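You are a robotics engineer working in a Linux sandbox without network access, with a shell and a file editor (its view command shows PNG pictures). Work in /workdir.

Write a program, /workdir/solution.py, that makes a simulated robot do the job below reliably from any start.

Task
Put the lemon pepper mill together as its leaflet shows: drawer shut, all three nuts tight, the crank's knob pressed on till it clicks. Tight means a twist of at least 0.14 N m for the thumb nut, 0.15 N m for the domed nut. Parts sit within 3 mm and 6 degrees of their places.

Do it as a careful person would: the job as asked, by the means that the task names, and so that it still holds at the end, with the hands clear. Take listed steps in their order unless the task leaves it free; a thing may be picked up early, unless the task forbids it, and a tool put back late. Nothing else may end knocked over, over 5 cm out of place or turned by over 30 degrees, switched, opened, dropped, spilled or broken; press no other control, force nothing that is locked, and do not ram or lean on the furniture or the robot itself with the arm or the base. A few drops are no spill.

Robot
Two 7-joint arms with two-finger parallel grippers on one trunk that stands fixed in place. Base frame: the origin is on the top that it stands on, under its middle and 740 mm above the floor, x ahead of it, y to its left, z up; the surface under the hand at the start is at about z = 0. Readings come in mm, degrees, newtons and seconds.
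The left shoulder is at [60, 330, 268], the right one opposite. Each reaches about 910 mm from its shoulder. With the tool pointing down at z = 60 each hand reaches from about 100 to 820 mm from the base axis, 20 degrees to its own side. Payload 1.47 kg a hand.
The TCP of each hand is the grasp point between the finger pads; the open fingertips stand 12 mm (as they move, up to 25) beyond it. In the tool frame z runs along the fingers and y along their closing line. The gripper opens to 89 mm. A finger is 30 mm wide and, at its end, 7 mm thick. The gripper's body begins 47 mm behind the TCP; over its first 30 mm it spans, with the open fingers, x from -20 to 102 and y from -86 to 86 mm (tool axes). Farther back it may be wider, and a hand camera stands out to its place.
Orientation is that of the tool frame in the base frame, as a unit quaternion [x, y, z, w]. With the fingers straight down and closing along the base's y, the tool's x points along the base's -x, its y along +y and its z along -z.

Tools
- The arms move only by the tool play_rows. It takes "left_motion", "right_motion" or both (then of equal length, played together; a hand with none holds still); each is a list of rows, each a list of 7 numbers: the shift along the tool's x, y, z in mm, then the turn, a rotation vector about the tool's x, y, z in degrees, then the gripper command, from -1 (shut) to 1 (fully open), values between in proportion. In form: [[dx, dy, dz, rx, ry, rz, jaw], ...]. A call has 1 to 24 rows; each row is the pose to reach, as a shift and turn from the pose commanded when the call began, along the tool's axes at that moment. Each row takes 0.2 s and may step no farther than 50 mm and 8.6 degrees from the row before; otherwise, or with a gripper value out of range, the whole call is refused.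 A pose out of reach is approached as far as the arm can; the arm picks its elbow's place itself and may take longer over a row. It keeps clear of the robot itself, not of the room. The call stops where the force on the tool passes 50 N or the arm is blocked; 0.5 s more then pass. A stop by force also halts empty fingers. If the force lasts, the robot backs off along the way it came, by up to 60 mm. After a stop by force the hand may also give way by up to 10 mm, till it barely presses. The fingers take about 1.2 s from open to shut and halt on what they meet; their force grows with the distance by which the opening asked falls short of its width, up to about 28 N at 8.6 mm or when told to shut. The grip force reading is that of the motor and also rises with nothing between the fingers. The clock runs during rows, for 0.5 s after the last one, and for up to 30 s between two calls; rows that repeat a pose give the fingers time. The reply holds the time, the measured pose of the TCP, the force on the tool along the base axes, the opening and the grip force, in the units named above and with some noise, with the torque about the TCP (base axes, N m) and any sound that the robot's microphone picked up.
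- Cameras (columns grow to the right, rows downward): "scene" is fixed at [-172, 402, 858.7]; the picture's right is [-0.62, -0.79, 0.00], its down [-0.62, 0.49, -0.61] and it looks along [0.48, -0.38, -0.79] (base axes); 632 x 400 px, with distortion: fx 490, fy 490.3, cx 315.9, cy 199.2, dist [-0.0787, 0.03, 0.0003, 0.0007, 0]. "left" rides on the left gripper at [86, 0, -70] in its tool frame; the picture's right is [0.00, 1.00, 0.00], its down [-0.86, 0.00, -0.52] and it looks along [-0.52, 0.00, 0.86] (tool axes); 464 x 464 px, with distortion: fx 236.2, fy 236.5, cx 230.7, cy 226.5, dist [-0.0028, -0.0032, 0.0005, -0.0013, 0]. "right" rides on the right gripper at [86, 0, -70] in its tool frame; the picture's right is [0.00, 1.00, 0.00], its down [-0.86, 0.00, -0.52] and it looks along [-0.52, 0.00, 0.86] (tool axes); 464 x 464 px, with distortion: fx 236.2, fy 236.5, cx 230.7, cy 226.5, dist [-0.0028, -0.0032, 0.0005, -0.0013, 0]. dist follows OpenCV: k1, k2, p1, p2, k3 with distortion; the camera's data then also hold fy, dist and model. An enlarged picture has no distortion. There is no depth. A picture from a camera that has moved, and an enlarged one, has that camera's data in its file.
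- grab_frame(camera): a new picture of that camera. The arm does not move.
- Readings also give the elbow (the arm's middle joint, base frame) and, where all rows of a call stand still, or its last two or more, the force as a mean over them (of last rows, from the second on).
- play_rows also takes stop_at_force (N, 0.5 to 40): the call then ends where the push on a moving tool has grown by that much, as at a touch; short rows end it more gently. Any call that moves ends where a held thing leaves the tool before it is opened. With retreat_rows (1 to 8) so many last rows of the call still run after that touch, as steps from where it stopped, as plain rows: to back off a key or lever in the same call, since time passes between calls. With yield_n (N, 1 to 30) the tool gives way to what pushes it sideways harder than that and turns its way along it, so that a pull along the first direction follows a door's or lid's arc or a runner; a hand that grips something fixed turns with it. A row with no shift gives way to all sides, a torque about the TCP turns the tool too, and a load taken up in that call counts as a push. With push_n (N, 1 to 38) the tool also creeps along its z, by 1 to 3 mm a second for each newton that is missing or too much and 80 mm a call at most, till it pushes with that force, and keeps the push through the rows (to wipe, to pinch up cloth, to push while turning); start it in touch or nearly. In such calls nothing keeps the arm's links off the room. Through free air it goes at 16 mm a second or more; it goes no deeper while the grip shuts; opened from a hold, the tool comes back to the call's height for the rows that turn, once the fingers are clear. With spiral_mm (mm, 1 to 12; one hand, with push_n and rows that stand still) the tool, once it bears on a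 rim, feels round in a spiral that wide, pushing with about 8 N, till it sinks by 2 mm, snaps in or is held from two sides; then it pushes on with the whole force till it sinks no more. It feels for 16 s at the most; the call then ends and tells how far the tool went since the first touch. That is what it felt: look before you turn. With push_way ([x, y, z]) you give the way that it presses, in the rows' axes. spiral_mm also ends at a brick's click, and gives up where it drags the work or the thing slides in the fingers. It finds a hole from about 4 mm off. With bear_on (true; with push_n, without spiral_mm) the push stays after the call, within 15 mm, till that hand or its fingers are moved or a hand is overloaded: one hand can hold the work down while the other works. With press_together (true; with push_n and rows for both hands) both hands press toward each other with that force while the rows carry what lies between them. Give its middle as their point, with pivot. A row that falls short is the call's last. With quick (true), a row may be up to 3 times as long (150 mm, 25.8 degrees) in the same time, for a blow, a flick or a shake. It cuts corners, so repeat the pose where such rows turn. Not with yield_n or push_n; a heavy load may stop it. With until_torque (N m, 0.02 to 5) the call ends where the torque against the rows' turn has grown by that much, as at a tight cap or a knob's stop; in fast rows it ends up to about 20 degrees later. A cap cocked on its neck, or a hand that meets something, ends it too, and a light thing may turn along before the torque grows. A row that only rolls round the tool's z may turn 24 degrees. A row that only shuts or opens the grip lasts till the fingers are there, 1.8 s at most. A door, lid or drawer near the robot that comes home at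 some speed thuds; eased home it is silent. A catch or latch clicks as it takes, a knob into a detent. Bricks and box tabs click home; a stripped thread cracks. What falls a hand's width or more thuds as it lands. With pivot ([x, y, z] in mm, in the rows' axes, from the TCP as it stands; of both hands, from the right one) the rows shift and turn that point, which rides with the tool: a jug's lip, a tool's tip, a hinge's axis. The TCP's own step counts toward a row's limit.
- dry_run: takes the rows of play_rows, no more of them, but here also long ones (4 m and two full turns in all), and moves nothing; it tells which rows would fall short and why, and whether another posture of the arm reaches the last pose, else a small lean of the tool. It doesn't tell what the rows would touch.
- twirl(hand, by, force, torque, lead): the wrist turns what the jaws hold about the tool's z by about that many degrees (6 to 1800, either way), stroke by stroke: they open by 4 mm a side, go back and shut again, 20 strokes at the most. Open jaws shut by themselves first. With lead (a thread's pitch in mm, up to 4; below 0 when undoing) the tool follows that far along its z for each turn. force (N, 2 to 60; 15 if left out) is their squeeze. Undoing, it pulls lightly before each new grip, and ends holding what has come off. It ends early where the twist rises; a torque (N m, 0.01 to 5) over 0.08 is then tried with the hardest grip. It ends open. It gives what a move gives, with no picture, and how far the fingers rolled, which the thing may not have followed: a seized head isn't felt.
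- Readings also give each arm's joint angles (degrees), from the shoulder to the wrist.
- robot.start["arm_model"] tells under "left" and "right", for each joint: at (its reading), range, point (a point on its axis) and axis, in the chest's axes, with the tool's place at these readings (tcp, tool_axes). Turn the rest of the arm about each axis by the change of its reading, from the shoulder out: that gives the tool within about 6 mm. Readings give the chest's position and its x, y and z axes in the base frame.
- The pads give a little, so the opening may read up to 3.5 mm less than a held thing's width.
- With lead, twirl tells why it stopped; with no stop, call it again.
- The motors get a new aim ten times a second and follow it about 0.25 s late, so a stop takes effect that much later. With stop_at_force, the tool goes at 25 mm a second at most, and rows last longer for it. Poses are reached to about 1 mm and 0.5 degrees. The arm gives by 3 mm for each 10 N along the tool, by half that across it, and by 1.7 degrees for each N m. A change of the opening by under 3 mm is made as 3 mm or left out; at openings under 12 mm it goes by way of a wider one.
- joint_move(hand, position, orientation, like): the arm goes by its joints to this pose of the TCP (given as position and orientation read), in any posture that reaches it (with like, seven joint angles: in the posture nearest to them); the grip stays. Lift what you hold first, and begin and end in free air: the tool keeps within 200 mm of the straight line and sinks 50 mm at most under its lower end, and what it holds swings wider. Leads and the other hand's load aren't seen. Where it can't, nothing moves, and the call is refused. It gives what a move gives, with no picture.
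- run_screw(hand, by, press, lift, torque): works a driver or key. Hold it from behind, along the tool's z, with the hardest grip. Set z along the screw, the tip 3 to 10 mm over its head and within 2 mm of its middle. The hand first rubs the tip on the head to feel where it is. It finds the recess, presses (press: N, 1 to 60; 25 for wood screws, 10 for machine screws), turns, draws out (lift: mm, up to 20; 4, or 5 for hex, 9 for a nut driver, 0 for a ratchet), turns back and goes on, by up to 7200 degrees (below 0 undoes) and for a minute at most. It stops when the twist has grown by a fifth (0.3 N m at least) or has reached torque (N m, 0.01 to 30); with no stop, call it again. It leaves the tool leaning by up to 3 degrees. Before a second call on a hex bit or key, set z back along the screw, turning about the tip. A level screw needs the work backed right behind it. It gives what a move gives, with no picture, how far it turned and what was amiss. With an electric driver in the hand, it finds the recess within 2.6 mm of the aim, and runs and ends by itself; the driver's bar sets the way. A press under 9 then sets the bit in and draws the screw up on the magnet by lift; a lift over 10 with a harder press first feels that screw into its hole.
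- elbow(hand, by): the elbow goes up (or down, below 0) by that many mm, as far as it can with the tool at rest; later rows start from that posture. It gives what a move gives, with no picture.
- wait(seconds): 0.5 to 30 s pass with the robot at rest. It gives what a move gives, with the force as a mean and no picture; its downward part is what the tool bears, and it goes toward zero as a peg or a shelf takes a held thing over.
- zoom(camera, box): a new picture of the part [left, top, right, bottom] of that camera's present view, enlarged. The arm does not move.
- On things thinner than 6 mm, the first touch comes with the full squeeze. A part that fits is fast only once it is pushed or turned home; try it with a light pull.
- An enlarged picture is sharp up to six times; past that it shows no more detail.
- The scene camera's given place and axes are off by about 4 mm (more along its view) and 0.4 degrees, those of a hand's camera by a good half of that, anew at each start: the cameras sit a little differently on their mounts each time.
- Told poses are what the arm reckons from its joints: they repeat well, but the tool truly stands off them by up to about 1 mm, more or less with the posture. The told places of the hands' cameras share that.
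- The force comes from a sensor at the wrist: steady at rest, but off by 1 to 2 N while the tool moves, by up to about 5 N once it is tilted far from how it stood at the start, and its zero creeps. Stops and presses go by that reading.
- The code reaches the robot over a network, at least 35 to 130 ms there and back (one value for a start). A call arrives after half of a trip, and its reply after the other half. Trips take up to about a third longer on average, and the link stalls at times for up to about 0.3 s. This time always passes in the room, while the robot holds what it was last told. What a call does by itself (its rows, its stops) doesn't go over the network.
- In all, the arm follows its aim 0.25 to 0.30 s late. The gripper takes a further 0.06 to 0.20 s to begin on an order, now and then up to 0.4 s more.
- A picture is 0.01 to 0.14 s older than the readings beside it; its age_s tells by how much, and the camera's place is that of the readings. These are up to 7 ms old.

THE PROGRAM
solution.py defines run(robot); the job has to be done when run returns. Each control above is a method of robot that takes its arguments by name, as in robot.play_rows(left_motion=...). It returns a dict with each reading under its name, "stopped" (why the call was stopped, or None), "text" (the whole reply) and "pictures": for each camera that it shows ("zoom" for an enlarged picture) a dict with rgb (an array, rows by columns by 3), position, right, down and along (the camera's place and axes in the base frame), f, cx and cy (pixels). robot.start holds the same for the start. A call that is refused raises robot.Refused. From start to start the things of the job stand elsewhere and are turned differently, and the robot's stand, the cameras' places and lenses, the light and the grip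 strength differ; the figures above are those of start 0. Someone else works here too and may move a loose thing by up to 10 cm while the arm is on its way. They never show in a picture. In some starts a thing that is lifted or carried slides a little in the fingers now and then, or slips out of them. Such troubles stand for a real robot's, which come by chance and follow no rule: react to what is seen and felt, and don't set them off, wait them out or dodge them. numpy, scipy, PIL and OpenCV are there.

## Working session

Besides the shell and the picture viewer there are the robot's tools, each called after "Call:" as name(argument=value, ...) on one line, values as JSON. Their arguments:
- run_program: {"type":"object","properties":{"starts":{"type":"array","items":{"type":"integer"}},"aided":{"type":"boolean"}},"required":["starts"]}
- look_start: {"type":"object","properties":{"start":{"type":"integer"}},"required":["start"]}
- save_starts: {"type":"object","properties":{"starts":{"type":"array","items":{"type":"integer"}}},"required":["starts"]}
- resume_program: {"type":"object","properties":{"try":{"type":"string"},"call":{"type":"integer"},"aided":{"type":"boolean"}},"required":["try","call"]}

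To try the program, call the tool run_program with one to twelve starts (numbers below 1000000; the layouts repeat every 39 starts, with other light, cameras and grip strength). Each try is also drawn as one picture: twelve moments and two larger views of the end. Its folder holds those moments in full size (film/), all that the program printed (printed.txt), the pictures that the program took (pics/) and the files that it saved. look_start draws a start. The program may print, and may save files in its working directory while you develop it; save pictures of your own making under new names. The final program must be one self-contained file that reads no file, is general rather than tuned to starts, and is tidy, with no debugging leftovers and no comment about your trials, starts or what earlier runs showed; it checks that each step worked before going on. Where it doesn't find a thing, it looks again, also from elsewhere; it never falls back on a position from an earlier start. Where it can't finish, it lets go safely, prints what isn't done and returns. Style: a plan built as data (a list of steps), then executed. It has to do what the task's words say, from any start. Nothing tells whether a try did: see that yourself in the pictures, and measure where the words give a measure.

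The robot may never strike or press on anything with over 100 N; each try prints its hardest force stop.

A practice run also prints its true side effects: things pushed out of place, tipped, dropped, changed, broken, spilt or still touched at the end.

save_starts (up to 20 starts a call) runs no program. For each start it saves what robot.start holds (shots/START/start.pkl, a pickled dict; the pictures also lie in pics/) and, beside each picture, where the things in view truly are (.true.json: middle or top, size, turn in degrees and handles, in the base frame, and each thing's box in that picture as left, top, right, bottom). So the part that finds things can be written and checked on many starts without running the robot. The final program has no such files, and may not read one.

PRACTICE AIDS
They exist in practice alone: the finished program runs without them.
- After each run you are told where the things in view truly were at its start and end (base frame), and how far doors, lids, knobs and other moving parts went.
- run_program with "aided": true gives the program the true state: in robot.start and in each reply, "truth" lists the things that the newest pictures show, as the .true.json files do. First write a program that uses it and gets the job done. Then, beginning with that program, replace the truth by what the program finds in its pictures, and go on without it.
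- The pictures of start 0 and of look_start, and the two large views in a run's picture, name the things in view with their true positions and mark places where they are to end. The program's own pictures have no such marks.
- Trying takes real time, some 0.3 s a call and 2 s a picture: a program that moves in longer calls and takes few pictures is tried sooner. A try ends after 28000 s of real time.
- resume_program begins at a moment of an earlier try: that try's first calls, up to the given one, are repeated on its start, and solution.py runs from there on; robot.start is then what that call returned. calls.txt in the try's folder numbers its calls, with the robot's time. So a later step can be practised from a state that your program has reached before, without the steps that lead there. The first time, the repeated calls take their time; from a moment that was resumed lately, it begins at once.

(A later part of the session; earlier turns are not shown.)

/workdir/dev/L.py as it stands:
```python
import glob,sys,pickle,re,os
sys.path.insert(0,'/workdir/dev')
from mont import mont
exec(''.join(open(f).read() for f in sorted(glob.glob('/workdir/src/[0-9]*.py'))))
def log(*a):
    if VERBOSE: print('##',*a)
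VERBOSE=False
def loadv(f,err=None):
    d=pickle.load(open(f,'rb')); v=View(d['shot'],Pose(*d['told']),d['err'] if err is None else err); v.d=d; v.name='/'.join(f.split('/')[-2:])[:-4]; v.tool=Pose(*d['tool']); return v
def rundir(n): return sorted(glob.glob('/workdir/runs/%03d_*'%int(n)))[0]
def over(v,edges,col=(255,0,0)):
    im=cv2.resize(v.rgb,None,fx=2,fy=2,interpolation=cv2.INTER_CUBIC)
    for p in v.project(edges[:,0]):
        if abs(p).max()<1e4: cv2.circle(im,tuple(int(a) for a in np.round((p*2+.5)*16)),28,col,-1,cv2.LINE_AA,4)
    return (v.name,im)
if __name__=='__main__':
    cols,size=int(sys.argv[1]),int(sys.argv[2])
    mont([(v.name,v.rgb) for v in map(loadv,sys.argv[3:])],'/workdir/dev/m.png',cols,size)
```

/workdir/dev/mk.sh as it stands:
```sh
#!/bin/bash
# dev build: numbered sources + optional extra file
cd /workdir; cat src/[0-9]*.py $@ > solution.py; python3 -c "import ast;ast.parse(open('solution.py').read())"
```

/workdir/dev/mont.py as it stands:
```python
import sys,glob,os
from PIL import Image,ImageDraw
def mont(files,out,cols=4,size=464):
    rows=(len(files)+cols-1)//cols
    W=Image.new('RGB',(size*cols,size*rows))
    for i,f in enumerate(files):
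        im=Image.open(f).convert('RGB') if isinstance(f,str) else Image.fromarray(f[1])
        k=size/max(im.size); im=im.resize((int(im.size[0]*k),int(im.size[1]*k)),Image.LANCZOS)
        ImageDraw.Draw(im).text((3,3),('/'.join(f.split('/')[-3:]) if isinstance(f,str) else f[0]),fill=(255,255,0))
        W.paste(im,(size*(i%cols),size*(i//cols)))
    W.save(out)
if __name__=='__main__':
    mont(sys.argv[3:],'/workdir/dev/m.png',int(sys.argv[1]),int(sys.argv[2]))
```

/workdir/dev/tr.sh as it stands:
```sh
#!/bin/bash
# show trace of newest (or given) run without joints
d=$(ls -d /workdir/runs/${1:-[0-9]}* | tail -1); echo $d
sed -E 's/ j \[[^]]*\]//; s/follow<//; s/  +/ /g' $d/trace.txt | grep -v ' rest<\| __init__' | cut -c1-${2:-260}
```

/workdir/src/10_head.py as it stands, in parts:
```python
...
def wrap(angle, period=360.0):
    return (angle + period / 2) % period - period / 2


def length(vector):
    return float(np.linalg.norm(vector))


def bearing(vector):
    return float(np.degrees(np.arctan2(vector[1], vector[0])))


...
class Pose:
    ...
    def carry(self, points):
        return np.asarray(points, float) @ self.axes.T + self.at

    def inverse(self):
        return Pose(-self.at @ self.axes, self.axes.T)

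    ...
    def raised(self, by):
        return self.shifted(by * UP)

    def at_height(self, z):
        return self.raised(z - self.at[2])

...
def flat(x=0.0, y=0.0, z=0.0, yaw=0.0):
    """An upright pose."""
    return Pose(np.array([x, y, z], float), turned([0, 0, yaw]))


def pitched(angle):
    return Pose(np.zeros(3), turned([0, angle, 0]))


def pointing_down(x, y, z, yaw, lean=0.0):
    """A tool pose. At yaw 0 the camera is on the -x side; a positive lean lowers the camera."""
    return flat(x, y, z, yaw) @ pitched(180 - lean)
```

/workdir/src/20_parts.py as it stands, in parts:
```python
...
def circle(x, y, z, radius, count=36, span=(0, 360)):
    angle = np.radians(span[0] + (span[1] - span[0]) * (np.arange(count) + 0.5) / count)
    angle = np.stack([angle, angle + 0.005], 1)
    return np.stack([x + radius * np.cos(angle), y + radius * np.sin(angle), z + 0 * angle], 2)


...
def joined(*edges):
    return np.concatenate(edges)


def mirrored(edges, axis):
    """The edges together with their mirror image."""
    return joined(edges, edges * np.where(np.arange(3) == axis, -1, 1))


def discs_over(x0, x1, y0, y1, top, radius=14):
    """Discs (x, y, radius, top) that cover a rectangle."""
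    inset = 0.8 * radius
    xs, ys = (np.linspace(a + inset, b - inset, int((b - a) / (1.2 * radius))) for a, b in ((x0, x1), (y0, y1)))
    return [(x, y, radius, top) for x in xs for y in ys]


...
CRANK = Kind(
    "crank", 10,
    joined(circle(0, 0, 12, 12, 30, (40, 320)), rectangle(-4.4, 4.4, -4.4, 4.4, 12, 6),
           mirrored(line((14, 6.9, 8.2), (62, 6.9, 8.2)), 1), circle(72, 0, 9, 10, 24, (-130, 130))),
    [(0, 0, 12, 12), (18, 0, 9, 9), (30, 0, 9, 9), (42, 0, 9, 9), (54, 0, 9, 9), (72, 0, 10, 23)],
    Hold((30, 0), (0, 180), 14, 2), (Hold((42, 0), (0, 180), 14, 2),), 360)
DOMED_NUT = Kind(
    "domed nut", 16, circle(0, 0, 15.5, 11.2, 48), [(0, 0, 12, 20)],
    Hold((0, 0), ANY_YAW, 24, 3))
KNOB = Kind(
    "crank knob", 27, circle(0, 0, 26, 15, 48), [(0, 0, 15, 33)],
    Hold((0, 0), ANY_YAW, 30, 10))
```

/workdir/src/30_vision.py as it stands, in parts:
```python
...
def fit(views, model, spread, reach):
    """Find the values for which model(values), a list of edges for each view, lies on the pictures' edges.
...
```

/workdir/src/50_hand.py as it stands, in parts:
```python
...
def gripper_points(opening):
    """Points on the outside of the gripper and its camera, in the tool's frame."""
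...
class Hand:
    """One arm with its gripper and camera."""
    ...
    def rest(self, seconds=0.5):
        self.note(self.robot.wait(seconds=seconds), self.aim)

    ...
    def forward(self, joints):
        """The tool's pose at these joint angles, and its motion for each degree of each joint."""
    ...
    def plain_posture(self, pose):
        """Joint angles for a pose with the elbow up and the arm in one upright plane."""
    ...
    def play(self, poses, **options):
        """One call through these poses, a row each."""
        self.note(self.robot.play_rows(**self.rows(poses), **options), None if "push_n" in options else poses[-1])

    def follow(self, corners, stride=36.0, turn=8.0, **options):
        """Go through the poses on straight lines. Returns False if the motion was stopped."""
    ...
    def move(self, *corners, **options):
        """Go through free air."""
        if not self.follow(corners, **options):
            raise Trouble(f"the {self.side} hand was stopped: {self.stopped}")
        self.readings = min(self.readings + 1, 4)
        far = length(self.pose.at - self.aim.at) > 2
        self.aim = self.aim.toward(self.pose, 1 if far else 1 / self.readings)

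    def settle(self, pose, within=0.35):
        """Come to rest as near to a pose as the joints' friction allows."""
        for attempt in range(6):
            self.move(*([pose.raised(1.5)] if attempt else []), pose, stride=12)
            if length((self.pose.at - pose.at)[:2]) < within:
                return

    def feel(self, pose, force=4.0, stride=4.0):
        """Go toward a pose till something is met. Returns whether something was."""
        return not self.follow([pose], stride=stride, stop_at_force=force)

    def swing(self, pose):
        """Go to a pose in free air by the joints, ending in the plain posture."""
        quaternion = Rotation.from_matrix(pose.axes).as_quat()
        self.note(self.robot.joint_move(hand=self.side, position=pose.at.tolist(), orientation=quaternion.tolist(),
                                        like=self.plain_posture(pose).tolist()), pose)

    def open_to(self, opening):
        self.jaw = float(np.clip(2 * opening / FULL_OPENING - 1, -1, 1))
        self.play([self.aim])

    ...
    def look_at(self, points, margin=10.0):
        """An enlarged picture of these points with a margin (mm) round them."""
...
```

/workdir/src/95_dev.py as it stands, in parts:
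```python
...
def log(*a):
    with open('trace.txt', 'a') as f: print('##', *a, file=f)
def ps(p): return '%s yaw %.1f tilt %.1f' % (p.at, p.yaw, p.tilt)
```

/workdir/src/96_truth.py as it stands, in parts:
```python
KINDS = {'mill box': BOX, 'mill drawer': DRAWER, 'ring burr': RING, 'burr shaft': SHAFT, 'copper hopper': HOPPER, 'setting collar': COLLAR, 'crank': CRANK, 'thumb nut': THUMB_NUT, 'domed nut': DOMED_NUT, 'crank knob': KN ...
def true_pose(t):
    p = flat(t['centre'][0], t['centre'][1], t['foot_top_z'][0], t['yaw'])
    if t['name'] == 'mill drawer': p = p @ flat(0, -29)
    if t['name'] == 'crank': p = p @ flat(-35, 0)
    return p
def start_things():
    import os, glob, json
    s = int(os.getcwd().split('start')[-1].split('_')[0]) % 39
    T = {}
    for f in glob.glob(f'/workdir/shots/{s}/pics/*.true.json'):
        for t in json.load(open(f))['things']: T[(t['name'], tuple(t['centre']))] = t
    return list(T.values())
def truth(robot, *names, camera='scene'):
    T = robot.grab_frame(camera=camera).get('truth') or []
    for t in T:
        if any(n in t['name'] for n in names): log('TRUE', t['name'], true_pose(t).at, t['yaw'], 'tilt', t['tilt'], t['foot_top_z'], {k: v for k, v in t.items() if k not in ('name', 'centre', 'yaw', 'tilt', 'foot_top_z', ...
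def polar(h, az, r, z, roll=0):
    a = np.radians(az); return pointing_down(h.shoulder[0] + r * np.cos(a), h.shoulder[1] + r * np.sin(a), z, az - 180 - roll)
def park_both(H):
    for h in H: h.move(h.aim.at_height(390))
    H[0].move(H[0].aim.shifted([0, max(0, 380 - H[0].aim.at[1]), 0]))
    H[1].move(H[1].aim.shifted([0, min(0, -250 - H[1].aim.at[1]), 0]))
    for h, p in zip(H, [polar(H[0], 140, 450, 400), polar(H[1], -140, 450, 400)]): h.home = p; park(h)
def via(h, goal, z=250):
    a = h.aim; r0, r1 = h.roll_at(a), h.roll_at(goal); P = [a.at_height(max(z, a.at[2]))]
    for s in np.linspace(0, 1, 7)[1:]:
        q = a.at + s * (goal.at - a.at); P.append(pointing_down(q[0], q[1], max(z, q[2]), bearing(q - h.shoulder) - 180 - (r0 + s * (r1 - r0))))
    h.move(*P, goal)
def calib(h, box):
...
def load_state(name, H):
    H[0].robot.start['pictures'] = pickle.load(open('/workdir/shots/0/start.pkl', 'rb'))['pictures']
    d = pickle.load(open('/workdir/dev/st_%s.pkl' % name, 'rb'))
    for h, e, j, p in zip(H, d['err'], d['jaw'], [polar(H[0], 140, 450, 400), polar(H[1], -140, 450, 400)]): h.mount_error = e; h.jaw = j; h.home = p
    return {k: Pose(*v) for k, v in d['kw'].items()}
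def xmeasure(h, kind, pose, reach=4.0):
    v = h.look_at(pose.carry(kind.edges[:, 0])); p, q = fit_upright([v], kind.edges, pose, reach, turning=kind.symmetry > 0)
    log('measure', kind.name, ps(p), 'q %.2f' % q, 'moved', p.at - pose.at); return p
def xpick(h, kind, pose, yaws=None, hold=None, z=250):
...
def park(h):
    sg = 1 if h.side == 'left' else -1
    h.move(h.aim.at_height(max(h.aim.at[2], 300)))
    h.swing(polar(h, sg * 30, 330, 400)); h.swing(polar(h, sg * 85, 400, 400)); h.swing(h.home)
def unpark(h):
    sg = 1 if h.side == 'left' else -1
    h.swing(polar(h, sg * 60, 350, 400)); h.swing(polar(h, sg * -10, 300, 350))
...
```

```bash
cd /workdir && dev/tr.sh "" 400 | grep -v 'calib \[.*yaw.*F\|park\|PIC\|settle\|via\|move<xpick\|feel<xpick\|knob\| move \| rest \|open_to' | sed 's/: the force on the tool changed by as much.*//' | tail -n 150; tail -1 runs/025_start37/calls.txt
```

```text
/workdir/runs/025_start37
## [ 34.2 -16.1 16.9 142.8 5.5 52.7 -108.3]
t: 593.5 r swing [ 235.3 -632.9 400.2] yaw 120.1 F [-0.4 -0.5 -0.1] T [ 0.08 -0.04 0.02] w 0.0 
t: 595.6 r swing [ 390.6 -329.7 349.8] yaw -180.0 F [ 0. -0.3 0.4] T [0.06 0.03 0.01] w 0.0 
t: 597.5 r swing [ 321.7 -177.3 242.7] yaw 98.4 F [-0.4 -0.8 0.6] T [-0.02 -0.04 -0.07] w 0.0 
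t: 602.2 r feel [300.9 -36.5 140.4] yaw 98.2 F [-0.4 -0.9 0.6] T [ 0. -0.03 -0.06] w 0.0 
t: 610.8 l follow [289.9 42.5 172.9] yaw 38.4 F [-0.6 0.2 0.1] T [-0.06 -0.03 0.02] w 23.9 
## TRUE crank [290.1 42.57 118. ] 28.0 tilt 6 [118.0, 151.0] {}
## TRUE domed nut [289. 42. 143.] 123.0 tilt 0 [143.0, 163.0] {}
t: 620.6 l follow [289.7 42.3 172.4] yaw 38.4 F [-0.1 0.5 -0.1] T [-0.06 -0.01 0.02] w 23.9 
## TRUE crank [289.89 42.45 117. ] -68.0 tilt 7 [117.0, 151.0] {}
## TRUE domed nut [289. 42. 143.] -57.0 tilt 0 [143.0, 163.0] {}
t: 629.6 l follow [289.1 42. 171.4] yaw 38.2 F [ 0. 0.3 -0.1] T [-0.05 0.04 0.03] w 23.9 
## TRUE crank [289.89 41.45 118. ] -68.0 tilt 6 [118.0, 151.0] {}
## TRUE domed nut [289. 42. 143.] 123.0 tilt 0 [143.0, 162.0] {}
t: 639.7 l follow [289.8 42.2 170.8] yaw 38.3 F [-0.1 0.1 0.3] T [-0.04 0. 0.03] w 23.9 
## TRUE crank [290.46 41.68 118. ] -69.0 tilt 6 [118.0, 151.0] {}
## TRUE domed nut [290. 42. 142.] -56.0 tilt 0 [142.0, 162.0] {}
t: 648.9 l follow [289.7 42.2 170.7] yaw 38.2 F [ 0.2 0.2 -0.1] T [-0.02 -0.01 0.03] w 23.9 
## TRUE crank [289.89 41.45 118. ] -68.0 tilt 6 [118.0, 151.0] {}
## TRUE domed nut [289. 42. 142.] 124.0 tilt 0 [142.0, 161.0] {}
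t: 659.0 l follow [289.9 42.1 169.9] yaw 38.2 F [ 0.1 0.3 -0.2] T [-0.06 -0.02 0.03] w 23.9 
## TRUE crank [289.89 41.45 117. ] -68.0 tilt 6 [117.0, 151.0] {}
## TRUE domed nut [289. 42. 141.] -56.0 tilt 0 [141.0, 161.0] {}
t: 668.6 l follow [289.5 42. 169.5] yaw 38.2 F [0.2 0.5 0. ] T [-0.03 0.01 0.02] w 23.9 
## TRUE crank [289.89 41.45 118. ] -68.0 tilt 6 [118.0, 151.0] {}
## TRUE domed nut [289. 42. 141.] 124.0 tilt 0 [141.0, 160.0] {}
t: 678.3 l follow [289.8 42.2 169.2] yaw 38.4 F [0. 0.5 0.1] T [-0.05 -0.04 0.03] w 23.9 
## TRUE crank [289.89 41.45 118. ] -68.0 tilt 6 [118.0, 151.0] {}
## TRUE domed nut [290. 42. 140.] -55.0 tilt 0 [140.0, 160.0] {}
t: 687.9 l follow [289.5 42.3 168.3] yaw 38.2 F [0. 0.1 0. ] T [-0.01 -0.08 0.03] w 23.9 
## TRUE crank [289.89 41.45 118. ] -68.0 tilt 6 [118.0, 151.0] {}
## TRUE domed nut [289. 42. 140.] 126.0 tilt 0 [140.0, 159.0] {}
t: 698.3 l follow [289.7 41.8 168.5] yaw 42.3 F [-0.5 -0.1 0.1] T [-0.03 -0.03 -0.01] w 23.9 stopped in row 14 (left hand): the torque grew by the amount asked; the commanded pose is now the measured one
## TRUE crank [289.89 41.45 118. ] -68.0 tilt 6 [118.0, 151.0] {}
## TRUE domed nut [289. 41. 139.] -50.0 tilt 1 [139.0, 159.0] {}
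t: 708.4 l follow [289.6 41.8 168.2] yaw 126.6 F [ 0.1 0.4 -0.3] T [-0.02 -0.01 0.03] w 23.9 
t: 713.8 l follow [289.5 41.9 168.1] yaw 83.5 F [ 0.3 -0.4 -0.2] T [-0.02 0. 0.04] w 23.9 
## TRUE mill box [289. 42. 0.] -92.0 tilt 0 [0.0, 88.0] {}
## TRUE burr shaft [289. 43. 56.] 20.0 tilt 1 [56.0, 149.0] {}
## TRUE crank [289.89 41.45 118. ] -68.0 tilt 6 [118.0, 151.0] {}
## TRUE domed nut [289. 42. 139.] -140.0 tilt 1 [139.0, 159.0] {}
t: 723.2 l follow [289.3 42.1 168. ] yaw 125.3 F [ 0.4 -1.6 -0.1] T [-0.15 -0.06 0.03] w 23.9 
t: 728.0 l follow [288.9 41.7 167.9] yaw 83.5 F [0.2 0.5 0.3] T [-0.06 0. 0.04] w 23.9 
## TRUE mill box [289. 43. 0.] -92.0 tilt 0 [0.0, 88.0] {}
## TRUE burr shaft [289. 42. 56.] 20.0 tilt 2 [56.0, 150.0] {}
## TRUE crank [288.89 41.45 118. ] -68.0 tilt 6 [118.0, 151.0] {}
## TRUE domed nut [289. 41. 139.] 131.0 tilt 2 [139.0, 159.0] {}
t: 737.4 l follow [289. 41.5 167.5] yaw 125.5 F [0.1 0.1 0.1] T [-0.01 -0.04 0.03] w 23.9 
t: 742.2 l follow [289.5 41.4 167.3] yaw 83.7 F [-1.2 -0.4 0.1] T [-0.1 0.11 0.03] w 23.9 
## TRUE mill box [289. 43. 0.] -92.0 tilt 0 [0.0, 88.0] {}
## TRUE burr shaft [289. 42. 56.] 20.0 tilt 2 [56.0, 150.0] {}
## TRUE crank [289.89 40.45 118. ] -68.0 tilt 6 [118.0, 151.0] {}
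## TRUE domed nut [289. 40. 138.] 43.0 tilt 2 [138.0, 159.0] {}
## measure domed nut [290.49 41.55 138. ] yaw -92.3 tilt 0.0 q 0.46 moved [ 0.99 -0.85 0. ]
501 747.5 s zoom
```

```bash
cd /workdir && tail -9 runs/025_start37/calls.txt; cat > src/x_7.py <<'EOF'
def run(robot):
    H=[Hand(robot,'left'),Hand(robot,'right')]; S=load_state('e',H)
    T={t['name']:true_pose(t) for t in start_things()}
    h,o=H; box=S['box']; h.jaw=-1; o.jaw=-1
    cc=np.array([289.4,41.9]); b=bearing(cc-o.shoulder[:2])
    y0=bearing(cc-h.shoulder[:2])-180
    def stop(d,lean,r,z=128):
        head=b+d; u=np.array([np.cos(np.radians(head)),np.sin(np.radians(head))])
        return pointing_down(*(cc-r*u),z,head+(0 if lean>0 else 180),lean)@flat(0,0,-24.5)
    c=pointing_down(*cc,167.5,y0); z=0
    for i in range(4):
        h.open_to(32); h.move(c@flat(0,0,z,-45),turn=23); h.open_to(0)
        ok=h.follow([c@flat(0,0,z,45)],turn=2,until_torque=0.2); truth(robot,'crank','domed','shaft','box',camera='left'); o.rest(); log(o.force)
    h.open_to(32); h.move(h.aim.raised(50)); xmeasure(h,DOMED_NUT,box@flat(0,0,138));  o.look_at(box.carry([[30,30,160],[-30,-30,110]]))
    o.move(stop(40,60,110)); o.look_at(box.carry([[30,30,160],[-30,-30,110]])); o.move(stop(40,60,200,230)); truth(robot,'crank','domed','shaft','box',camera='left')
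    o.swing(polar(o,10,330,350)); park(o)
EOF
dev/mk.sh src/x_7.py
```

```text
493 737.4 s play_rows
494 742.2 s play_rows
495 742.3 s grab_frame
496 743.9 s play_rows
497 745.0 s play_rows
498 746.1 s wait
499 746.2 s zoom
500 747.3 s wait
501 747.5 s zoom
```

Call:
resume_program(try="025_start37", call=495, aided=true)

```text
start 37: the program ran to its end; ended at 814 s after 43 calls; force stops 0; side effects: none; picture: runs/026_start37/film.png
truly, at the start (base frame, mm): mill box middle [289.0, 43.0, 44.0], turned -92.0 degrees; mill drawer middle [85.0, 182.0, 20.0], turned 53.0 degrees; ring burr middle [371.0, 348.0, 14.0], turned -160.0 degrees; burr shaft middle [289.0, 277.0, 46.0], turned 37.0 degrees; copper hopper middle [378.0, 224.0, 18.0], turned 83.0 degrees; setting collar middle [151.0, -14.0, 7.0], turned 61.0 degrees; crank middle [145.0, -102.0, 12.0], turned -15.0 degrees; thumb nut middle [253.0, -143.0, 8.0], turned 49.0 degrees; thumb nut middle [245.0, -75.0, 8.0], turned 145.0 degrees; domed nut middle [375.0, -27.0, 10.0], turned 98.0 degrees; crank knob middle [421.0, -78.0, 17.0], turned -57.0 degrees; leaflet middle [565.0, 43.0, 133.0], turned -90.0 degrees; juice glass middle [300.0, -360.0, 31.0], turned -90.0 degrees
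truly, at the end (base frame, mm): mill box middle [289.0, 43.0, 44.0], turned -92.0 degrees; mill drawer middle [271.0, 43.0, 28.0], turned -92.0 degrees; ring burr middle [289.0, 43.0, 70.0], turned 148.0 degrees; burr shaft middle [290.0, 42.0, 103.0], turned 21.0 degrees; copper hopper middle [289.0, 43.0, 92.0], turned 88.0 degrees; setting collar middle [289.0, 42.0, 117.0], turned 87.0 degrees; crank middle [302.0, 8.0, 135.0], turned -70.0 degrees; thumb nut middle [287.0, -19.0, 86.0], turned -30.0 degrees; thumb nut middle [245.0, -75.0, 8.0], turned 145.0 degrees; domed nut middle [290.0, 41.0, 148.0], turned 156.0 degrees; crank knob middle [421.0, -78.0, 17.0], turned -57.0 degrees; leaflet middle [565.0, 43.0, 133.0], turned -90.0 degrees; juice glass middle [300.0, -360.0, 31.0], turned -90.0 degrees
```

```bash
cd /workdir && dev/tr.sh "" 400 | grep -v 'calib \[.*yaw.*F\|park\|PIC\|settle\|via\|move<xpick\|feel<xpick\|knob\| move \| rest \|open_to' | sed 's/: the force on the tool changed by as much.*//' | tail -n 150; tail -1 runs/026_start37/calls.txt; python3 dev/L.py 3 464 runs/026_start37/v*.pkl
```

```text
/workdir/runs/026_start37
t: 751.7 l follow [289.1 42. 168.4] yaw 125.6 F [-0.2 0.1 0.1] T [-0.07 -0.03 0.04] w 23.9 
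t: 756.5 l follow [289.2 41.7 168.3] yaw 83.7 F [0. 0.2 0.1] T [-0.04 -0.01 0.03] w 23.7 
## TRUE mill box [289. 43. 0.] -92.0 tilt 0 [0.0, 88.0] {}
## TRUE burr shaft [289. 42. 56.] 20.0 tilt 2 [56.0, 150.0] {}
## TRUE crank [289.89 40.45 118. ] -68.0 tilt 5 [118.0, 150.0] {}
## TRUE domed nut [289. 41. 138.] -44.0 tilt 2 [138.0, 159.0] {}
## [-0.5 -1.4 2.1]
t: 767.0 l follow [289.4 41.9 167.5] yaw 126.4 F [-0.2 0.3 0.1] T [-0.06 -0.03 0.03] w 23.7 
t: 772.1 l follow [289.1 41.8 167.7] yaw 83.5 F [0.1 0.5 0. ] T [-0.05 0.01 0.04] w 23.7 
## TRUE mill box [289. 43. 0.] -92.0 tilt 0 [0.0, 88.0] {}
## TRUE burr shaft [289. 42. 56.] 20.0 tilt 3 [56.0, 150.0] {}
## TRUE crank [289.89 40.45 118. ] -68.0 tilt 5 [118.0, 150.0] {}
## TRUE domed nut [289. 40. 138.] -132.0 tilt 3 [138.0, 159.0] {}
## [-0.5 -1.4 2.5]
t: 783.0 l follow [289.2 42.2 167.7] yaw 125.5 F [0.2 0.3 0.1] T [-0.03 0. 0.04] w 22.3 
t: 787.9 l follow [289.5 42. 167.6] yaw 87.1 F [ 0.4 0.6 -0.3] T [-0.06 -0.02 0.12] w 22.1 stopped in row 20 (left hand): the torque grew by the amount asked; the commanded pose is now the measured one
## TRUE mill box [289. 43. 0.] -92.0 tilt 0 [0.0, 88.0] {}
## TRUE burr shaft [289. 42. 56.] 20.0 tilt 3 [56.0, 150.0] {}
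## TRUE crank [289.46 40.68 120. ] -69.0 tilt 4 [120.0, 150.0] {}
## TRUE domed nut [289. 40. 137.] 155.0 tilt 3 [137.0, 159.0] {}
## [-1.4 -1.6 2.8]
t: 794.4 l follow [289.5 41.5 167.5] yaw 169.8 F [ 0.2 -0.8 0. ] T [ 0. -0.08 0.1 ] w 23.2 stopped in row 4 (left hand): the torque grew by the amount asked; the commanded pose is now the measured one
## TRUE mill box [289. 43. 0.] -92.0 tilt 0 [0.0, 88.0] {}
## TRUE burr shaft [290. 43. 56.] 20.0 tilt 2 [56.0, 150.0] {}
## TRUE crank [290.61 42.09 120. ] -71.0 tilt 4 [120.0, 150.0] {}
## TRUE domed nut [290. 41. 138.] 153.0 tilt 2 [138.0, 158.0] {}
## [-1.7 -0.7 3. ]
## measure domed nut [290.08 40.85 138. ] yaw -92.3 tilt 0.0 q 0.56 moved [ 0.58 -1.55 0. ]
## TRUE mill box [289. 43. 0.] -92.0 tilt 0 [0.0, 88.0] {}
## TRUE burr shaft [290. 42. 56.] 21.0 tilt 2 [56.0, 150.0] {}
## TRUE crank [290.03 40.89 121. ] -70.0 tilt 4 [121.0, 150.0] {}
## TRUE domed nut [290. 41. 138.] 156.0 tilt 2 [138.0, 159.0] {}
t: 806.1 r swing [ 385.1 -272.7 350.5] yaw -169.7 F [ 0.2 -0.1 -0.1] T [ 0.01 0.06 -0.01] w 0.0 
538 813.9 s joint_move
```

View /workdir/dev/m.png

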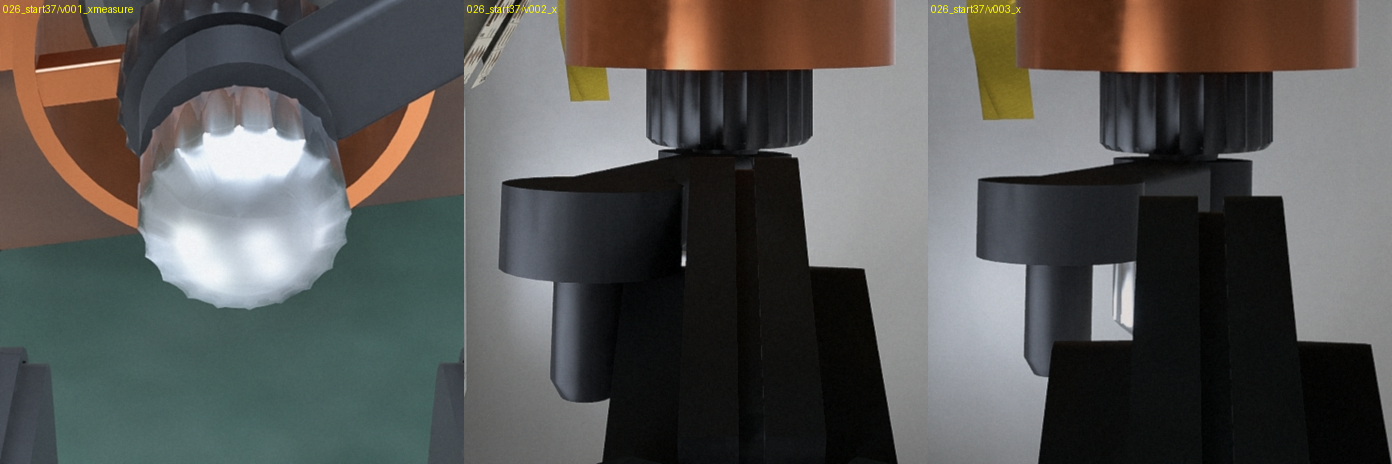

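```bash
cd /workdir && cat >> src/96_truth.py <<'EOF'
def xcrank(h, guess):
    v = h.look_at(guess.carry(CRANK.edges[:, 0])); E = joined(CRANK.edges[54:], circle(72, 0, 23, 2.4, 16))
    def pose(x): return guess @ flat(x[0], x[1], 0, x[2]) @ pitched(x[3])
    x, q = fit([v], lambda x: [pose(x).carry(E)], [1, 1, 5, 3], 4); p = pose(x); log('crank', ps(p), q, 'pin', p.carry([72, 0, 23])); return p
EOF
cat > src/x_8.py <<'EOF'
def run(robot):
    H=[Hand(robot,'left'),Hand(robot,'right')]; S=load_state('e',H)
    T={t['name']:true_pose(t) for t in start_things()}
    h,o=H; box=S['box']; h.jaw=-.3; o.jaw=-1
    g=flat(290,41,126,-70)@pitched(4)
    h.move(pointing_down(*g.carry([60,0,0])[:2],210,110)); cr=xcrank(h,g)
    held=xpick(h,KNOB,T['crank knob'],z=230)
    place=flat(*cr.carry([72,0,23]))
    k=min(range(0,360,15),key=lambda a:abs(wrap((place@flat(0,0,0,a)@held.inverse()).yaw-110))); place=place@flat(0,0,0,k)
    def tool(dz): return place@flat(0,0,dz)@held.inverse()
    def where(): return ps(place.inverse()@h.pose@held)
    via(h,tool(30),230); h.settle(tool(3)); h.look_at(place.carry([[20,20,-20],[-20,-20,30]]))
    log('met',h.feel(tool(-16),3,.7),where()); truth(robot,'crank','shaft','box',camera='left')
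    for f in (5,10,15,20,26):
        h.play([h.aim]*6,push_n=f); log(f,where()); truth(robot,'crank','shaft','box',camera='left')
        if 'click' in h.text: break
    h.look_at(place.carry([[20,20,-20],[-20,-20,30]]))
    for k in range(6):
        h.follow([h.aim.raised(2)],stride=1); log(where()); truth(robot,'crank','shaft',camera='left')
        if h.force[2]<-1.5: break
    h.open_to(42); h.move(h.aim.raised(50)); truth(robot,'crank','shaft','box','domed',camera='left'); h.look_at(box.carry([[80,80,120],[-80,-80,120]]))
EOF
dev/mk.sh src/x_8.py
```

```text
(no output)
```

Call:
resume_program(try="026_start37", call=538, aided=true)

```text
start 37: the program crashed; ended at 861 s after 47 calls; force stops 0; side effects: none; picture: runs/027_start37/film.png
truly, at the start (base frame, mm): mill box middle [289.0, 43.0, 44.0], turned -92.0 degrees; mill drawer middle [85.0, 182.0, 20.0], turned 53.0 degrees; ring burr middle [371.0, 348.0, 14.0], turned -160.0 degrees; burr shaft middle [289.0, 277.0, 46.0], turned 37.0 degrees; copper hopper middle [378.0, 224.0, 18.0], turned 83.0 degrees; setting collar middle [151.0, -14.0, 7.0], turned 61.0 degrees; crank middle [145.0, -102.0, 12.0], turned -15.0 degrees; thumb nut middle [253.0, -143.0, 8.0], turned 49.0 degrees; thumb nut middle [245.0, -75.0, 8.0], turned 145.0 degrees; domed nut middle [375.0, -27.0, 10.0], turned 98.0 degrees; crank knob middle [421.0, -78.0, 17.0], turned -57.0 degrees; leaflet middle [565.0, 43.0, 133.0], turned -90.0 degrees; juice glass middle [300.0, -360.0, 31.0], turned -90.0 degrees
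truly, at the end (base frame, mm): mill box middle [289.0, 45.0, 44.0], turned -92.0 degrees; mill drawer middle [271.0, 46.0, 28.0], turned -92.0 degrees; ring burr middle [288.0, 46.0, 70.0], turned 148.0 degrees; burr shaft middle [288.0, 45.0, 102.0], turned 22.0 degrees; copper hopper middle [288.0, 45.0, 92.0], turned 88.0 degrees; setting collar middle [288.0, 45.0, 117.0], turned 88.0 degrees; crank middle [302.0, 13.0, 136.0], turned -68.0 degrees; thumb nut middle [286.0, -17.0, 86.0], turned -30.0 degrees; thumb nut middle [245.0, -75.0, 8.0], turned 145.0 degrees; domed nut middle [288.0, 45.0, 148.0], turned 156.0 degrees; crank knob middle [517.0, -243.0, 14.0], turned 25.0 degrees; leaflet middle [565.0, 43.0, 133.0], turned -90.0 degrees; juice glass middle [300.0, -360.0, 31.0], turned -90.0 degrees; large cone middle [210.0, -410.0, 28.0], turned -90.0 degrees
Traceback (most recent call last):
  File "solution.py", line 632, in run
    h.open_to(42); h.move(h.aim.raised(50)); truth(robot,'crank','shaft','box','domed',camera='left'); h.look_at(box.carry([[80,80,120],[-80,-80,120]]))
                   ~~~~~~^^^^^^^^^^^^^^^^^^
  File "solution.py", line 450, in move
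    if not self.follow(corners, **options):
           ~~~~~~~~~~~^^^^^^^^^^^^^^^^^^^^
  File "solution.py", line 445, in follow
    raise Trouble(f"the {self.side} arm fell short of its pose")
<run_path>.Trouble: the left arm fell short of its pose
```

```bash
cd /workdir && dev/tr.sh "" 400 | grep -v 'calib \[.*yaw.*F\|park\|PIC\|settle\|via\|move<xpick\|feel<xpick\| move \| rest ' | sed 's/: the force on the tool changed by as much.*//' | tail -n 150; tail -1 runs/027_start37/calls.txt; python3 dev/L.py 6 320 runs/027_start37/v*.pkl
```

```text
/workdir/runs/027_start37
## crank [290.75 40.89 125.97] yaw -70.1 tilt 2.8 0.6666666666666666 pin [315.66 -27.77 145.42]
t: 821.8 l open_to<xpick [420.8 -78. 64.2] yaw 137.9 F [-0.3 0.3 -0.1] T [-0.03 -0.05 0.01] w 46.0 
## measure crank knob [418.63 -76.06 0. ] yaw -57.0 tilt 0.0 q 0.33 moved [-2.37 1.94 0. ]
## met False
t: 830.1 l open_to<xpick [418.5 -76.2 35. ] yaw 137.9 F [-0.1 0.5 -0.1] T [-0.07 -0.03 0.02] w 28.8 
## measure crank knob [416.37 -75.23 0. ] yaw -57.0 tilt 0.0 q 0.38 moved [-2.26 0.83 0. ]
t: 839.6 l feel [317.3 -30.5 178.9] yaw 105.0 F [-0.3 0.3 1. ] T [-0.03 -0.05 0.02] w 28.8 stopped in row 10 (left hand)
## met True [ 0.87 0.57 -1.54] yaw 0.0 tilt 0.4
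## TRUE mill box [289. 43. 0.] -92.0 tilt 0 [0.0, 88.0] {}
## TRUE burr shaft [290. 42. 56.] 21.0 tilt 2 [56.0, 150.0] {}
## TRUE crank [290.03 40.89 120. ] -70.0 tilt 4 [120.0, 150.0] {}
## TRUE crank knob [318. -34. 144.] -90.0 tilt 0 [144.0, 177.0] {}
t: 841.5 l [317.7 -30.5 178.3] yaw 105.0 F [-0.2 0.2 4.6] T [-0.02 -0.05 0.02] w 28.8 
## 5 [ 0.86 1.07 -2.14] yaw 0.0 tilt 0.5
## TRUE mill box [289. 43. 0.] -92.0 tilt 0 [0.0, 88.0] {}
## TRUE burr shaft [290. 42. 56.] 21.0 tilt 3 [56.0, 150.0] {}
## TRUE crank [290.46 40.68 119. ] -69.0 tilt 5 [119.0, 150.0] {}
## TRUE crank knob [319. -34. 143.] -90.0 tilt 0 [143.0, 177.0] {}
t: 843.4 l [317.9 -31.3 177.3] yaw 105.1 F [-0.4 1. 9.3] T [0.01 0.01 0.01] w 28.8 
## 10 [ 1.71 1.32 -3.14] yaw 0.2 tilt 0.6
## TRUE mill box [289. 43. 0.] -92.0 tilt 0 [0.0, 88.0] {}
## TRUE burr shaft [290. 42. 56.] 21.0 tilt 3 [56.0, 150.0] {}
## TRUE crank [290.46 40.68 119. ] -69.0 tilt 5 [119.0, 150.0] {}
## TRUE crank knob [319. -34. 142.] -90.0 tilt 1 [142.0, 176.0] {}
t: 845.3 l [319.2 -33. 175.3] yaw 105.0 F [-0.4 -1.6 14. ] T [-0.04 0.01 0.04] w 28.8 
## 15 [ 3.58 2.4 -5.14] yaw 0.0 tilt 0.6
## TRUE mill box [289. 43. 0.] -92.0 tilt 0 [0.0, 88.0] {}
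## TRUE burr shaft [290. 42. 56.] 21.0 tilt 3 [56.0, 150.0] {}
## TRUE crank [290.46 40.68 118. ] -69.0 tilt 5 [118.0, 150.0] {}
## TRUE crank knob [320. -36. 139.] -90.0 tilt 6 [139.0, 176.0] {}
t: 847.2 l [320.6 -37.2 171.1] yaw 105.0 F [ 2.2 -6.9 15.3] T [-0.15 -0.07 0.04] w 28.8 
## 20 [ 8.09 4.09 -9.36] yaw 0.0 tilt 1.2
## TRUE mill box [289. 43. 0.] -92.0 tilt 0 [0.0, 88.0] {}
## TRUE burr shaft [290. 42. 56.] 21.0 tilt 3 [56.0, 150.0] {}
## TRUE crank [290.46 40.68 118. ] -69.0 tilt 5 [118.0, 150.0] {}
## TRUE crank knob [321. -39. 134.] -91.0 tilt 21 [134.0, 178.0] {}
t: 849.2 l [321.3 -39.1 152.8] yaw 104.8 F [ 3.8 -11.1 13.2] T [-0.19 -0.13 0. ] w 28.3 
## 26 [ 10.12 4.96 -27.67] yaw -0.1 tilt 1.6
## TRUE mill box [289. 43. 0.] -92.0 tilt 0 [0.0, 88.0] {}
## TRUE burr shaft [290. 43. 56.] 22.0 tilt 3 [56.0, 150.0] {}
## TRUE crank [290.89 41.45 119. ] -68.0 tilt 5 [119.0, 150.0] {}
## TRUE crank knob [322. -42. 122.] -106.0 tilt 64 [122.0, 170.0] {}
t: 851.4 l follow [321. -37.9 153.1] yaw 104.8 F [ 3.9 -10.7 12.2] T [-0.17 -0.13 -0.01] w 28.3 
## [ 8.93 4.56 -27.37] yaw -0.1 tilt 1.5
## TRUE burr shaft [289. 44. 56.] 22.0 tilt 2 [56.0, 149.0] {}
## TRUE crank [290.89 42.45 120. ] -68.0 tilt 4 [120.0, 150.0] {}
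## TRUE crank knob [322. -41. 123.] -107.0 tilt 65 [123.0, 170.0] {}
t: 852.6 l follow [320.5 -37.7 153.4] yaw 104.8 F [ 3.2 -10. 9.7] T [-0.15 -0.14 0. ] w 28.3 
## [ 8.59 3.99 -27.06] yaw -0.2 tilt 1.2
## TRUE burr shaft [289. 44. 56.] 22.0 tilt 1 [56.0, 149.0] {}
## TRUE crank [289.89 42.45 120. ] -68.0 tilt 4 [120.0, 150.0] {}
## TRUE crank knob [321. -40. 124.] -108.0 tilt 66 [124.0, 170.0] {}
t: 853.7 l follow [320.4 -37.5 153.7] yaw 104.8 F [ 4. -10.9 6.6] T [-0.18 -0.14 0. ] w 28.3 
## [ 8.39 3.89 -26.76] yaw -0.2 tilt 1.2
## TRUE burr shaft [289. 44. 56.] 22.0 tilt 1 [56.0, 149.0] {}
## TRUE crank [289.89 42.45 121. ] -68.0 tilt 3 [121.0, 150.0] {}
## TRUE crank knob [321. -40. 124.] -108.0 tilt 66 [124.0, 171.0] {}
t: 854.8 l follow [319.7 -36.2 154.6] yaw 104.8 F [ 3.5 -9.1 4.6] T [-0.2 -0.12 -0.01] w 28.3 
## [ 6.96 3.03 -25.86] yaw -0.2 tilt 0.9
## TRUE burr shaft [289. 45. 56.] 22.0 tilt 1 [56.0, 149.0] {}
## TRUE crank [288.89 44.45 122. ] -68.0 tilt 3 [122.0, 149.0] {}
## TRUE crank knob [320. -39. 125.] -108.0 tilt 66 [125.0, 171.0] {}
t: 855.9 l follow [319.4 -35.9 155.1] yaw 104.8 F [ 3.3 -9.1 3.4] T [-0.18 -0.15 -0.01] w 28.3 
## [ 6.66 2.73 -25.36] yaw -0.2 tilt 0.9
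## TRUE burr shaft [288. 45. 56.] 22.0 tilt 1 [56.0, 149.0] {}
## TRUE crank [288.89 44.45 122. ] -68.0 tilt 2 [122.0, 149.0] {}
## TRUE crank knob [320. -38. 125.] -108.0 tilt 66 [125.0, 172.0] {}
t: 857.0 l follow [319. -35.1 155.9] yaw 105.0 F [ 3. -8. 1.9] T [-0.2 -0.12 -0.01] w 28.3 
## [ 5.72 2.25 -24.55] yaw 0.0 tilt 0.7
## TRUE burr shaft [288. 46. 56.] 22.0 tilt 0 [56.0, 149.0] {}
## TRUE crank [288.89 45.45 123. ] -68.0 tilt 1 [123.0, 149.0] {}
## TRUE crank knob [320. -38. 126.] -108.0 tilt 66 [126.0, 173.0] {}
t: 858.8 l open_to [318.9 -35.2 155.9] yaw 104.8 F [-0.5 0.2 -0.4] T [-0.03 -0.08 0.01] w 42.3 heard: thud
585 860.6 s play_rows
```

View /workdir/dev/m.png

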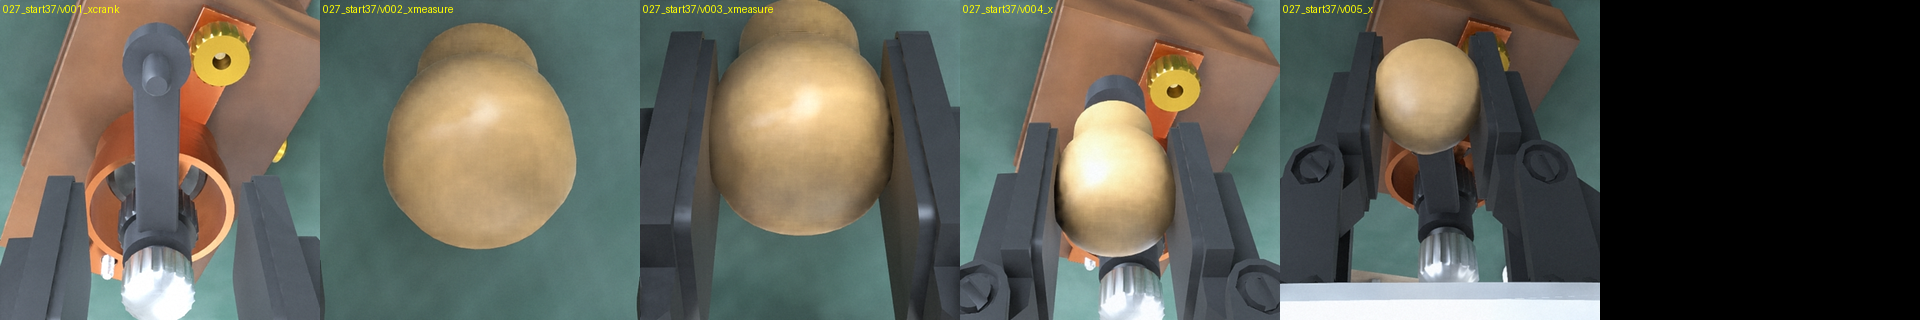

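```bash
cd /workdir && cat > src/x_9.py <<'EOF'
def run(robot):
    H=[Hand(robot,'left'),Hand(robot,'right')]; park_both(H)
    T={t['name']:true_pose(t) for t in start_things()}
    h=H[1]; unpark(h); box=calib(h,T['mill box'])
    for name,yaw,z in (('crank knob',70,70),('domed nut',50,80),('crank',30,70),('burr shaft',80,125),('copper hopper',60,125)):
        p=T[name]; k=KINDS[name]; pts=p.carry([[x+a*r,y+b*r,t*c] for x,y,r,t in k.discs for a,b in((1,0),(-1,0),(0,1),(0,-1)) for c in (0,1)])
        if name in('crank knob','domed nut','burr shaft'):
          for roll in (-110,0,110):
            via(h,pointing_down(*p.at[:2],k.height+55,bearing(p.at-h.shoulder)-180-roll),150); h.look_at(pts,4)
        via(h,pointing_down(*p.at[:2],200,bearing(p.at-h.shoulder)-180),200)
        best=None
        for y in range(0,360,15):
            q=pointing_down(*p.at[:2],z,y,45); j=h.plain_posture(q.at_height(200))
            w=q.carry([0,0,-200])
            if abs(j[6])<130 and abs(j[4])<130 and j[3]<165 and w[0]<400 and length(h.forward(j)[0].at-q.at_height(200).at)<1:
                P=q.carry(gripper_points(89)); d=np.abs(box.inverse().carry(P)); c=np.maximum(np.maximum(d[:,0]-78,d[:,1]-54),d[:,2]-88).min()
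                if c>10 and (best is None or abs(j[6])<best[0]): best=(abs(j[6]),q)
        if best is None: print('none',name); continue
        q=best[1]; back=h.aim
        try:
            h.swing(q.at_height(200)); h.move(q); h.look_at(pts,4); h.move(q.at_height(200))
        except Exception as e: print(name,e)
        h.swing(back)
EOF
dev/mk.sh src/x_9.py
```

```text
(no output)
```

Call:
run_program(starts=[37], aided=true)

```text
start 37: the program crashed; ended at 99 s after 48 calls; force stops 0; side effects: pm box is still touched; picture: runs/028_start37/film.png
truly, at the start (base frame, mm): mill box middle [289.0, 43.0, 44.0], turned -92.0 degrees; mill drawer middle [85.0, 182.0, 20.0], turned 53.0 degrees; ring burr middle [371.0, 348.0, 14.0], turned -160.0 degrees; burr shaft middle [289.0, 277.0, 46.0], turned 37.0 degrees; copper hopper middle [378.0, 224.0, 18.0], turned 83.0 degrees; setting collar middle [151.0, -14.0, 7.0], turned 61.0 degrees; crank middle [145.0, -102.0, 12.0], turned -15.0 degrees; thumb nut middle [253.0, -143.0, 8.0], turned 49.0 degrees; thumb nut middle [245.0, -75.0, 8.0], turned 145.0 degrees; domed nut middle [375.0, -27.0, 10.0], turned 98.0 degrees; crank knob middle [421.0, -78.0, 17.0], turned -57.0 degrees; leaflet middle [565.0, 43.0, 133.0], turned -90.0 degrees; juice glass middle [300.0, -360.0, 31.0], turned -90.0 degrees
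truly, at the end (base frame, mm): mill box middle [292.0, 42.0, 47.0], turned -92.0 degrees; mill drawer middle [85.0, 182.0, 20.0], turned 53.0 degrees; ring burr middle [371.0, 348.0, 14.0], turned -160.0 degrees; burr shaft middle [289.0, 277.0, 46.0], turned 37.0 degrees; copper hopper middle [378.0, 224.0, 18.0], turned 83.0 degrees; setting collar middle [151.0, -14.0, 7.0], turned 61.0 degrees; crank middle [145.0, -102.0, 12.0], turned -15.0 degrees; thumb nut middle [253.0, -143.0, 8.0], turned 49.0 degrees; thumb nut middle [245.0, -75.0, 8.0], turned 145.0 degrees; domed nut middle [375.0, -27.0, 10.0], turned 98.0 degrees; crank knob middle [421.0, -78.0, 17.0], turned -57.0 degrees; leaflet middle [565.0, 43.0, 133.0], turned -90.0 degrees
Traceback (most recent call last):
  File "solution.py", line 620, in run
    via(h,pointing_down(*p.at[:2],k.height+55,bearing(p.at-h.shoulder)-180-roll),150); h.look_at(pts,4)
    ~~~^^^^^^^^^^^^^^^^^^^^^^^^^^^^^^^^^^^^^^^^^^^^^^^^^^^^^^^^^^^^^^^^^^^^^^^^^^^^^^
  File "solution.py", line 553, in via
    h.move(*P, goal)
    ~~~~~~^^^^^^^^^^
  File "solution.py", line 450, in move
    if not self.follow(corners, **options):
           ~~~~~~~~~~~^^^^^^^^^^^^^^^^^^^^
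  File "solution.py", line 445, in follow
    raise Trouble(f"the {self.side} arm fell short of its pose")
<run_path>.Trouble: the right arm fell short of its pose
```

```bash
cd /workdir && python3 dev/L.py 5 380 runs/028_start37/v*_x.pkl
```

```text
(no output)
```

View /workdir/dev/m.png

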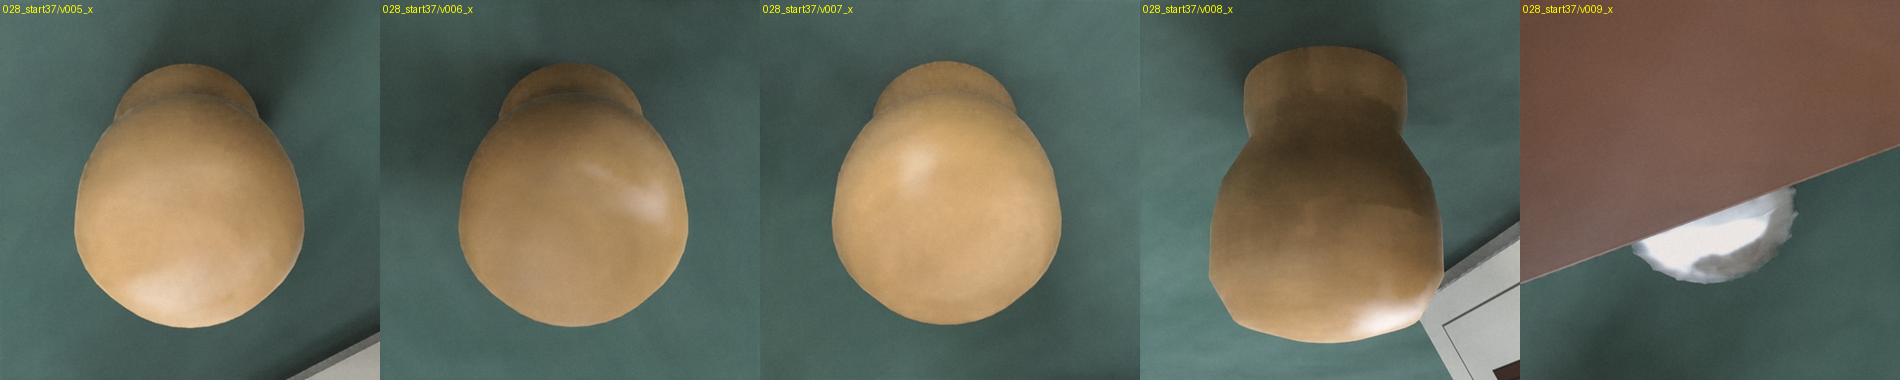

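```bash
cd /workdir && python3 - <<'EOF'
s=open('src/20_parts.py').read()
s=s.replace('''def discs_over(''','''def outline(profile, eye, count=30):
    """The edges that bound a turned part, given as (radius, z) from below, as it is seen from the eye."""
    radius, z = np.array(profile, float).T
    rise, inward = np.diff(z), -np.diff(radius)
    facing = (rise * radius[:-1] + inward * (z[:-1] - eye[2])) / (rise * length(eye[:2]) + 1e-9)
    graze = np.concatenate([[0], np.arccos(np.clip(facing, -1, 1)), [np.pi]])
    path = np.stack([radius.repeat(2), graze.repeat(2)[1:-1], z.repeat(2)])
    run = np.append(0, np.hypot(np.diff(path[1]) * path[0, 1:], 0.7 * np.diff(path[2])).cumsum())
    spots = (np.arange(count)[:, None] + [0.5, 0.52]) * run[-1] / count
    out, angle, up = (np.interp(spots, run, column) for column in path)
    edges = mirrored(np.stack([out * np.cos(angle), out * np.sin(angle), up], 2), 1)
    edges = flat(yaw=bearing(eye)).carry(edges)
    sight = edges[:, :1] + np.linspace(-0.25, 0.25, 40)[:, None] * (eye - edges[:, :1])
    solid = np.interp(sight[..., 2], z, radius, 0, 0)
    return edges[(np.hypot(sight[..., 0], sight[..., 1]) > solid - 0.2).all(1)]


def discs_over(''')
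open('src/20_parts.py','w').write(s)
EOF
cat > dev/t2.py <<'EOF'
from L import *
V=[loadv(f) for f in sorted(glob.glob('/workdir/runs/028_start37/v00[5-8]*'))]
P0=np.array([(11,0),(11,5),(10,8),(14,16),(15,22),(15,26),(12,31),(4,33)],float)
g=flat(421,-78)
for it in range(3):
    def prof(x): return P0+x[2:].reshape(-1,2)
    def model(x):
        p=g@flat(x[0],x[1]); return [p.carry(E0[k]) for k in range(len(V))] if False else [p.carry(outl(prof(x),p.inverse().carry(v.camera.at),k)) for k,v in enumerate(V)]
    import inspect
    src=open('/workdir/src/20_parts.py').read(); src=src[src.index('def outline'):src.index('def discs_over')].replace('def outline','def outline2').replace('return edges[(np.hypot(sight[..., 0], sight[..., 1]) > solid - 0.2).all(1)]','return edges,(np.hypot(sight[..., 0], sight[..., 1]) > solid - 0.2).all(1)'); exec(src)
    M=[outline2(P0,g.inverse().carry(v.camera.at),70)[1] for v in V]
    def outl(pr,eye,k): return outline2(pr,eye,70)[0][M[k]]
    sp=[1,1]+[1]*(2*len(P0)); sp[3]=1e-3
    x,q=fit(V,model,sp,2.0); P0=prof(x); g=g@flat(x[0],x[1]); print(P0.round(2).tolist(),g.at,q)
mont([over(v,g.carry(outline(P0,g.inverse().carry(v.camera.at)))) for v in V],'m.png',4,464)
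EOF
cd dev; python3 t2.py
```

```text
[[10.92, 0.0], [11.39, 4.0], [9.45, 7.82], [14.02, 15.22], [15.04, 20.61], [15.01, 27.2], [12.01, 32.2], [4.86, 34.52]] [421.01 -78.38   0.  ] 0.8650793650793651
[[10.92, 0.0], [11.38, 4.01], [9.76, 7.17], [13.93, 14.89], [15.03, 20.38], [15.01, 27.22], [11.98, 32.25], [5.13, 34.46]] [421.01 -78.38   0.  ] 0.8994252873563219
[[10.92, 0.0], [11.38, 4.0], [9.75, 7.21], [13.87, 14.64], [15.02, 20.34], [15.01, 27.21], [11.99, 32.24], [5.35, 34.41]] [421.01 -78.38   0.  ] 0.8971428571428571
```

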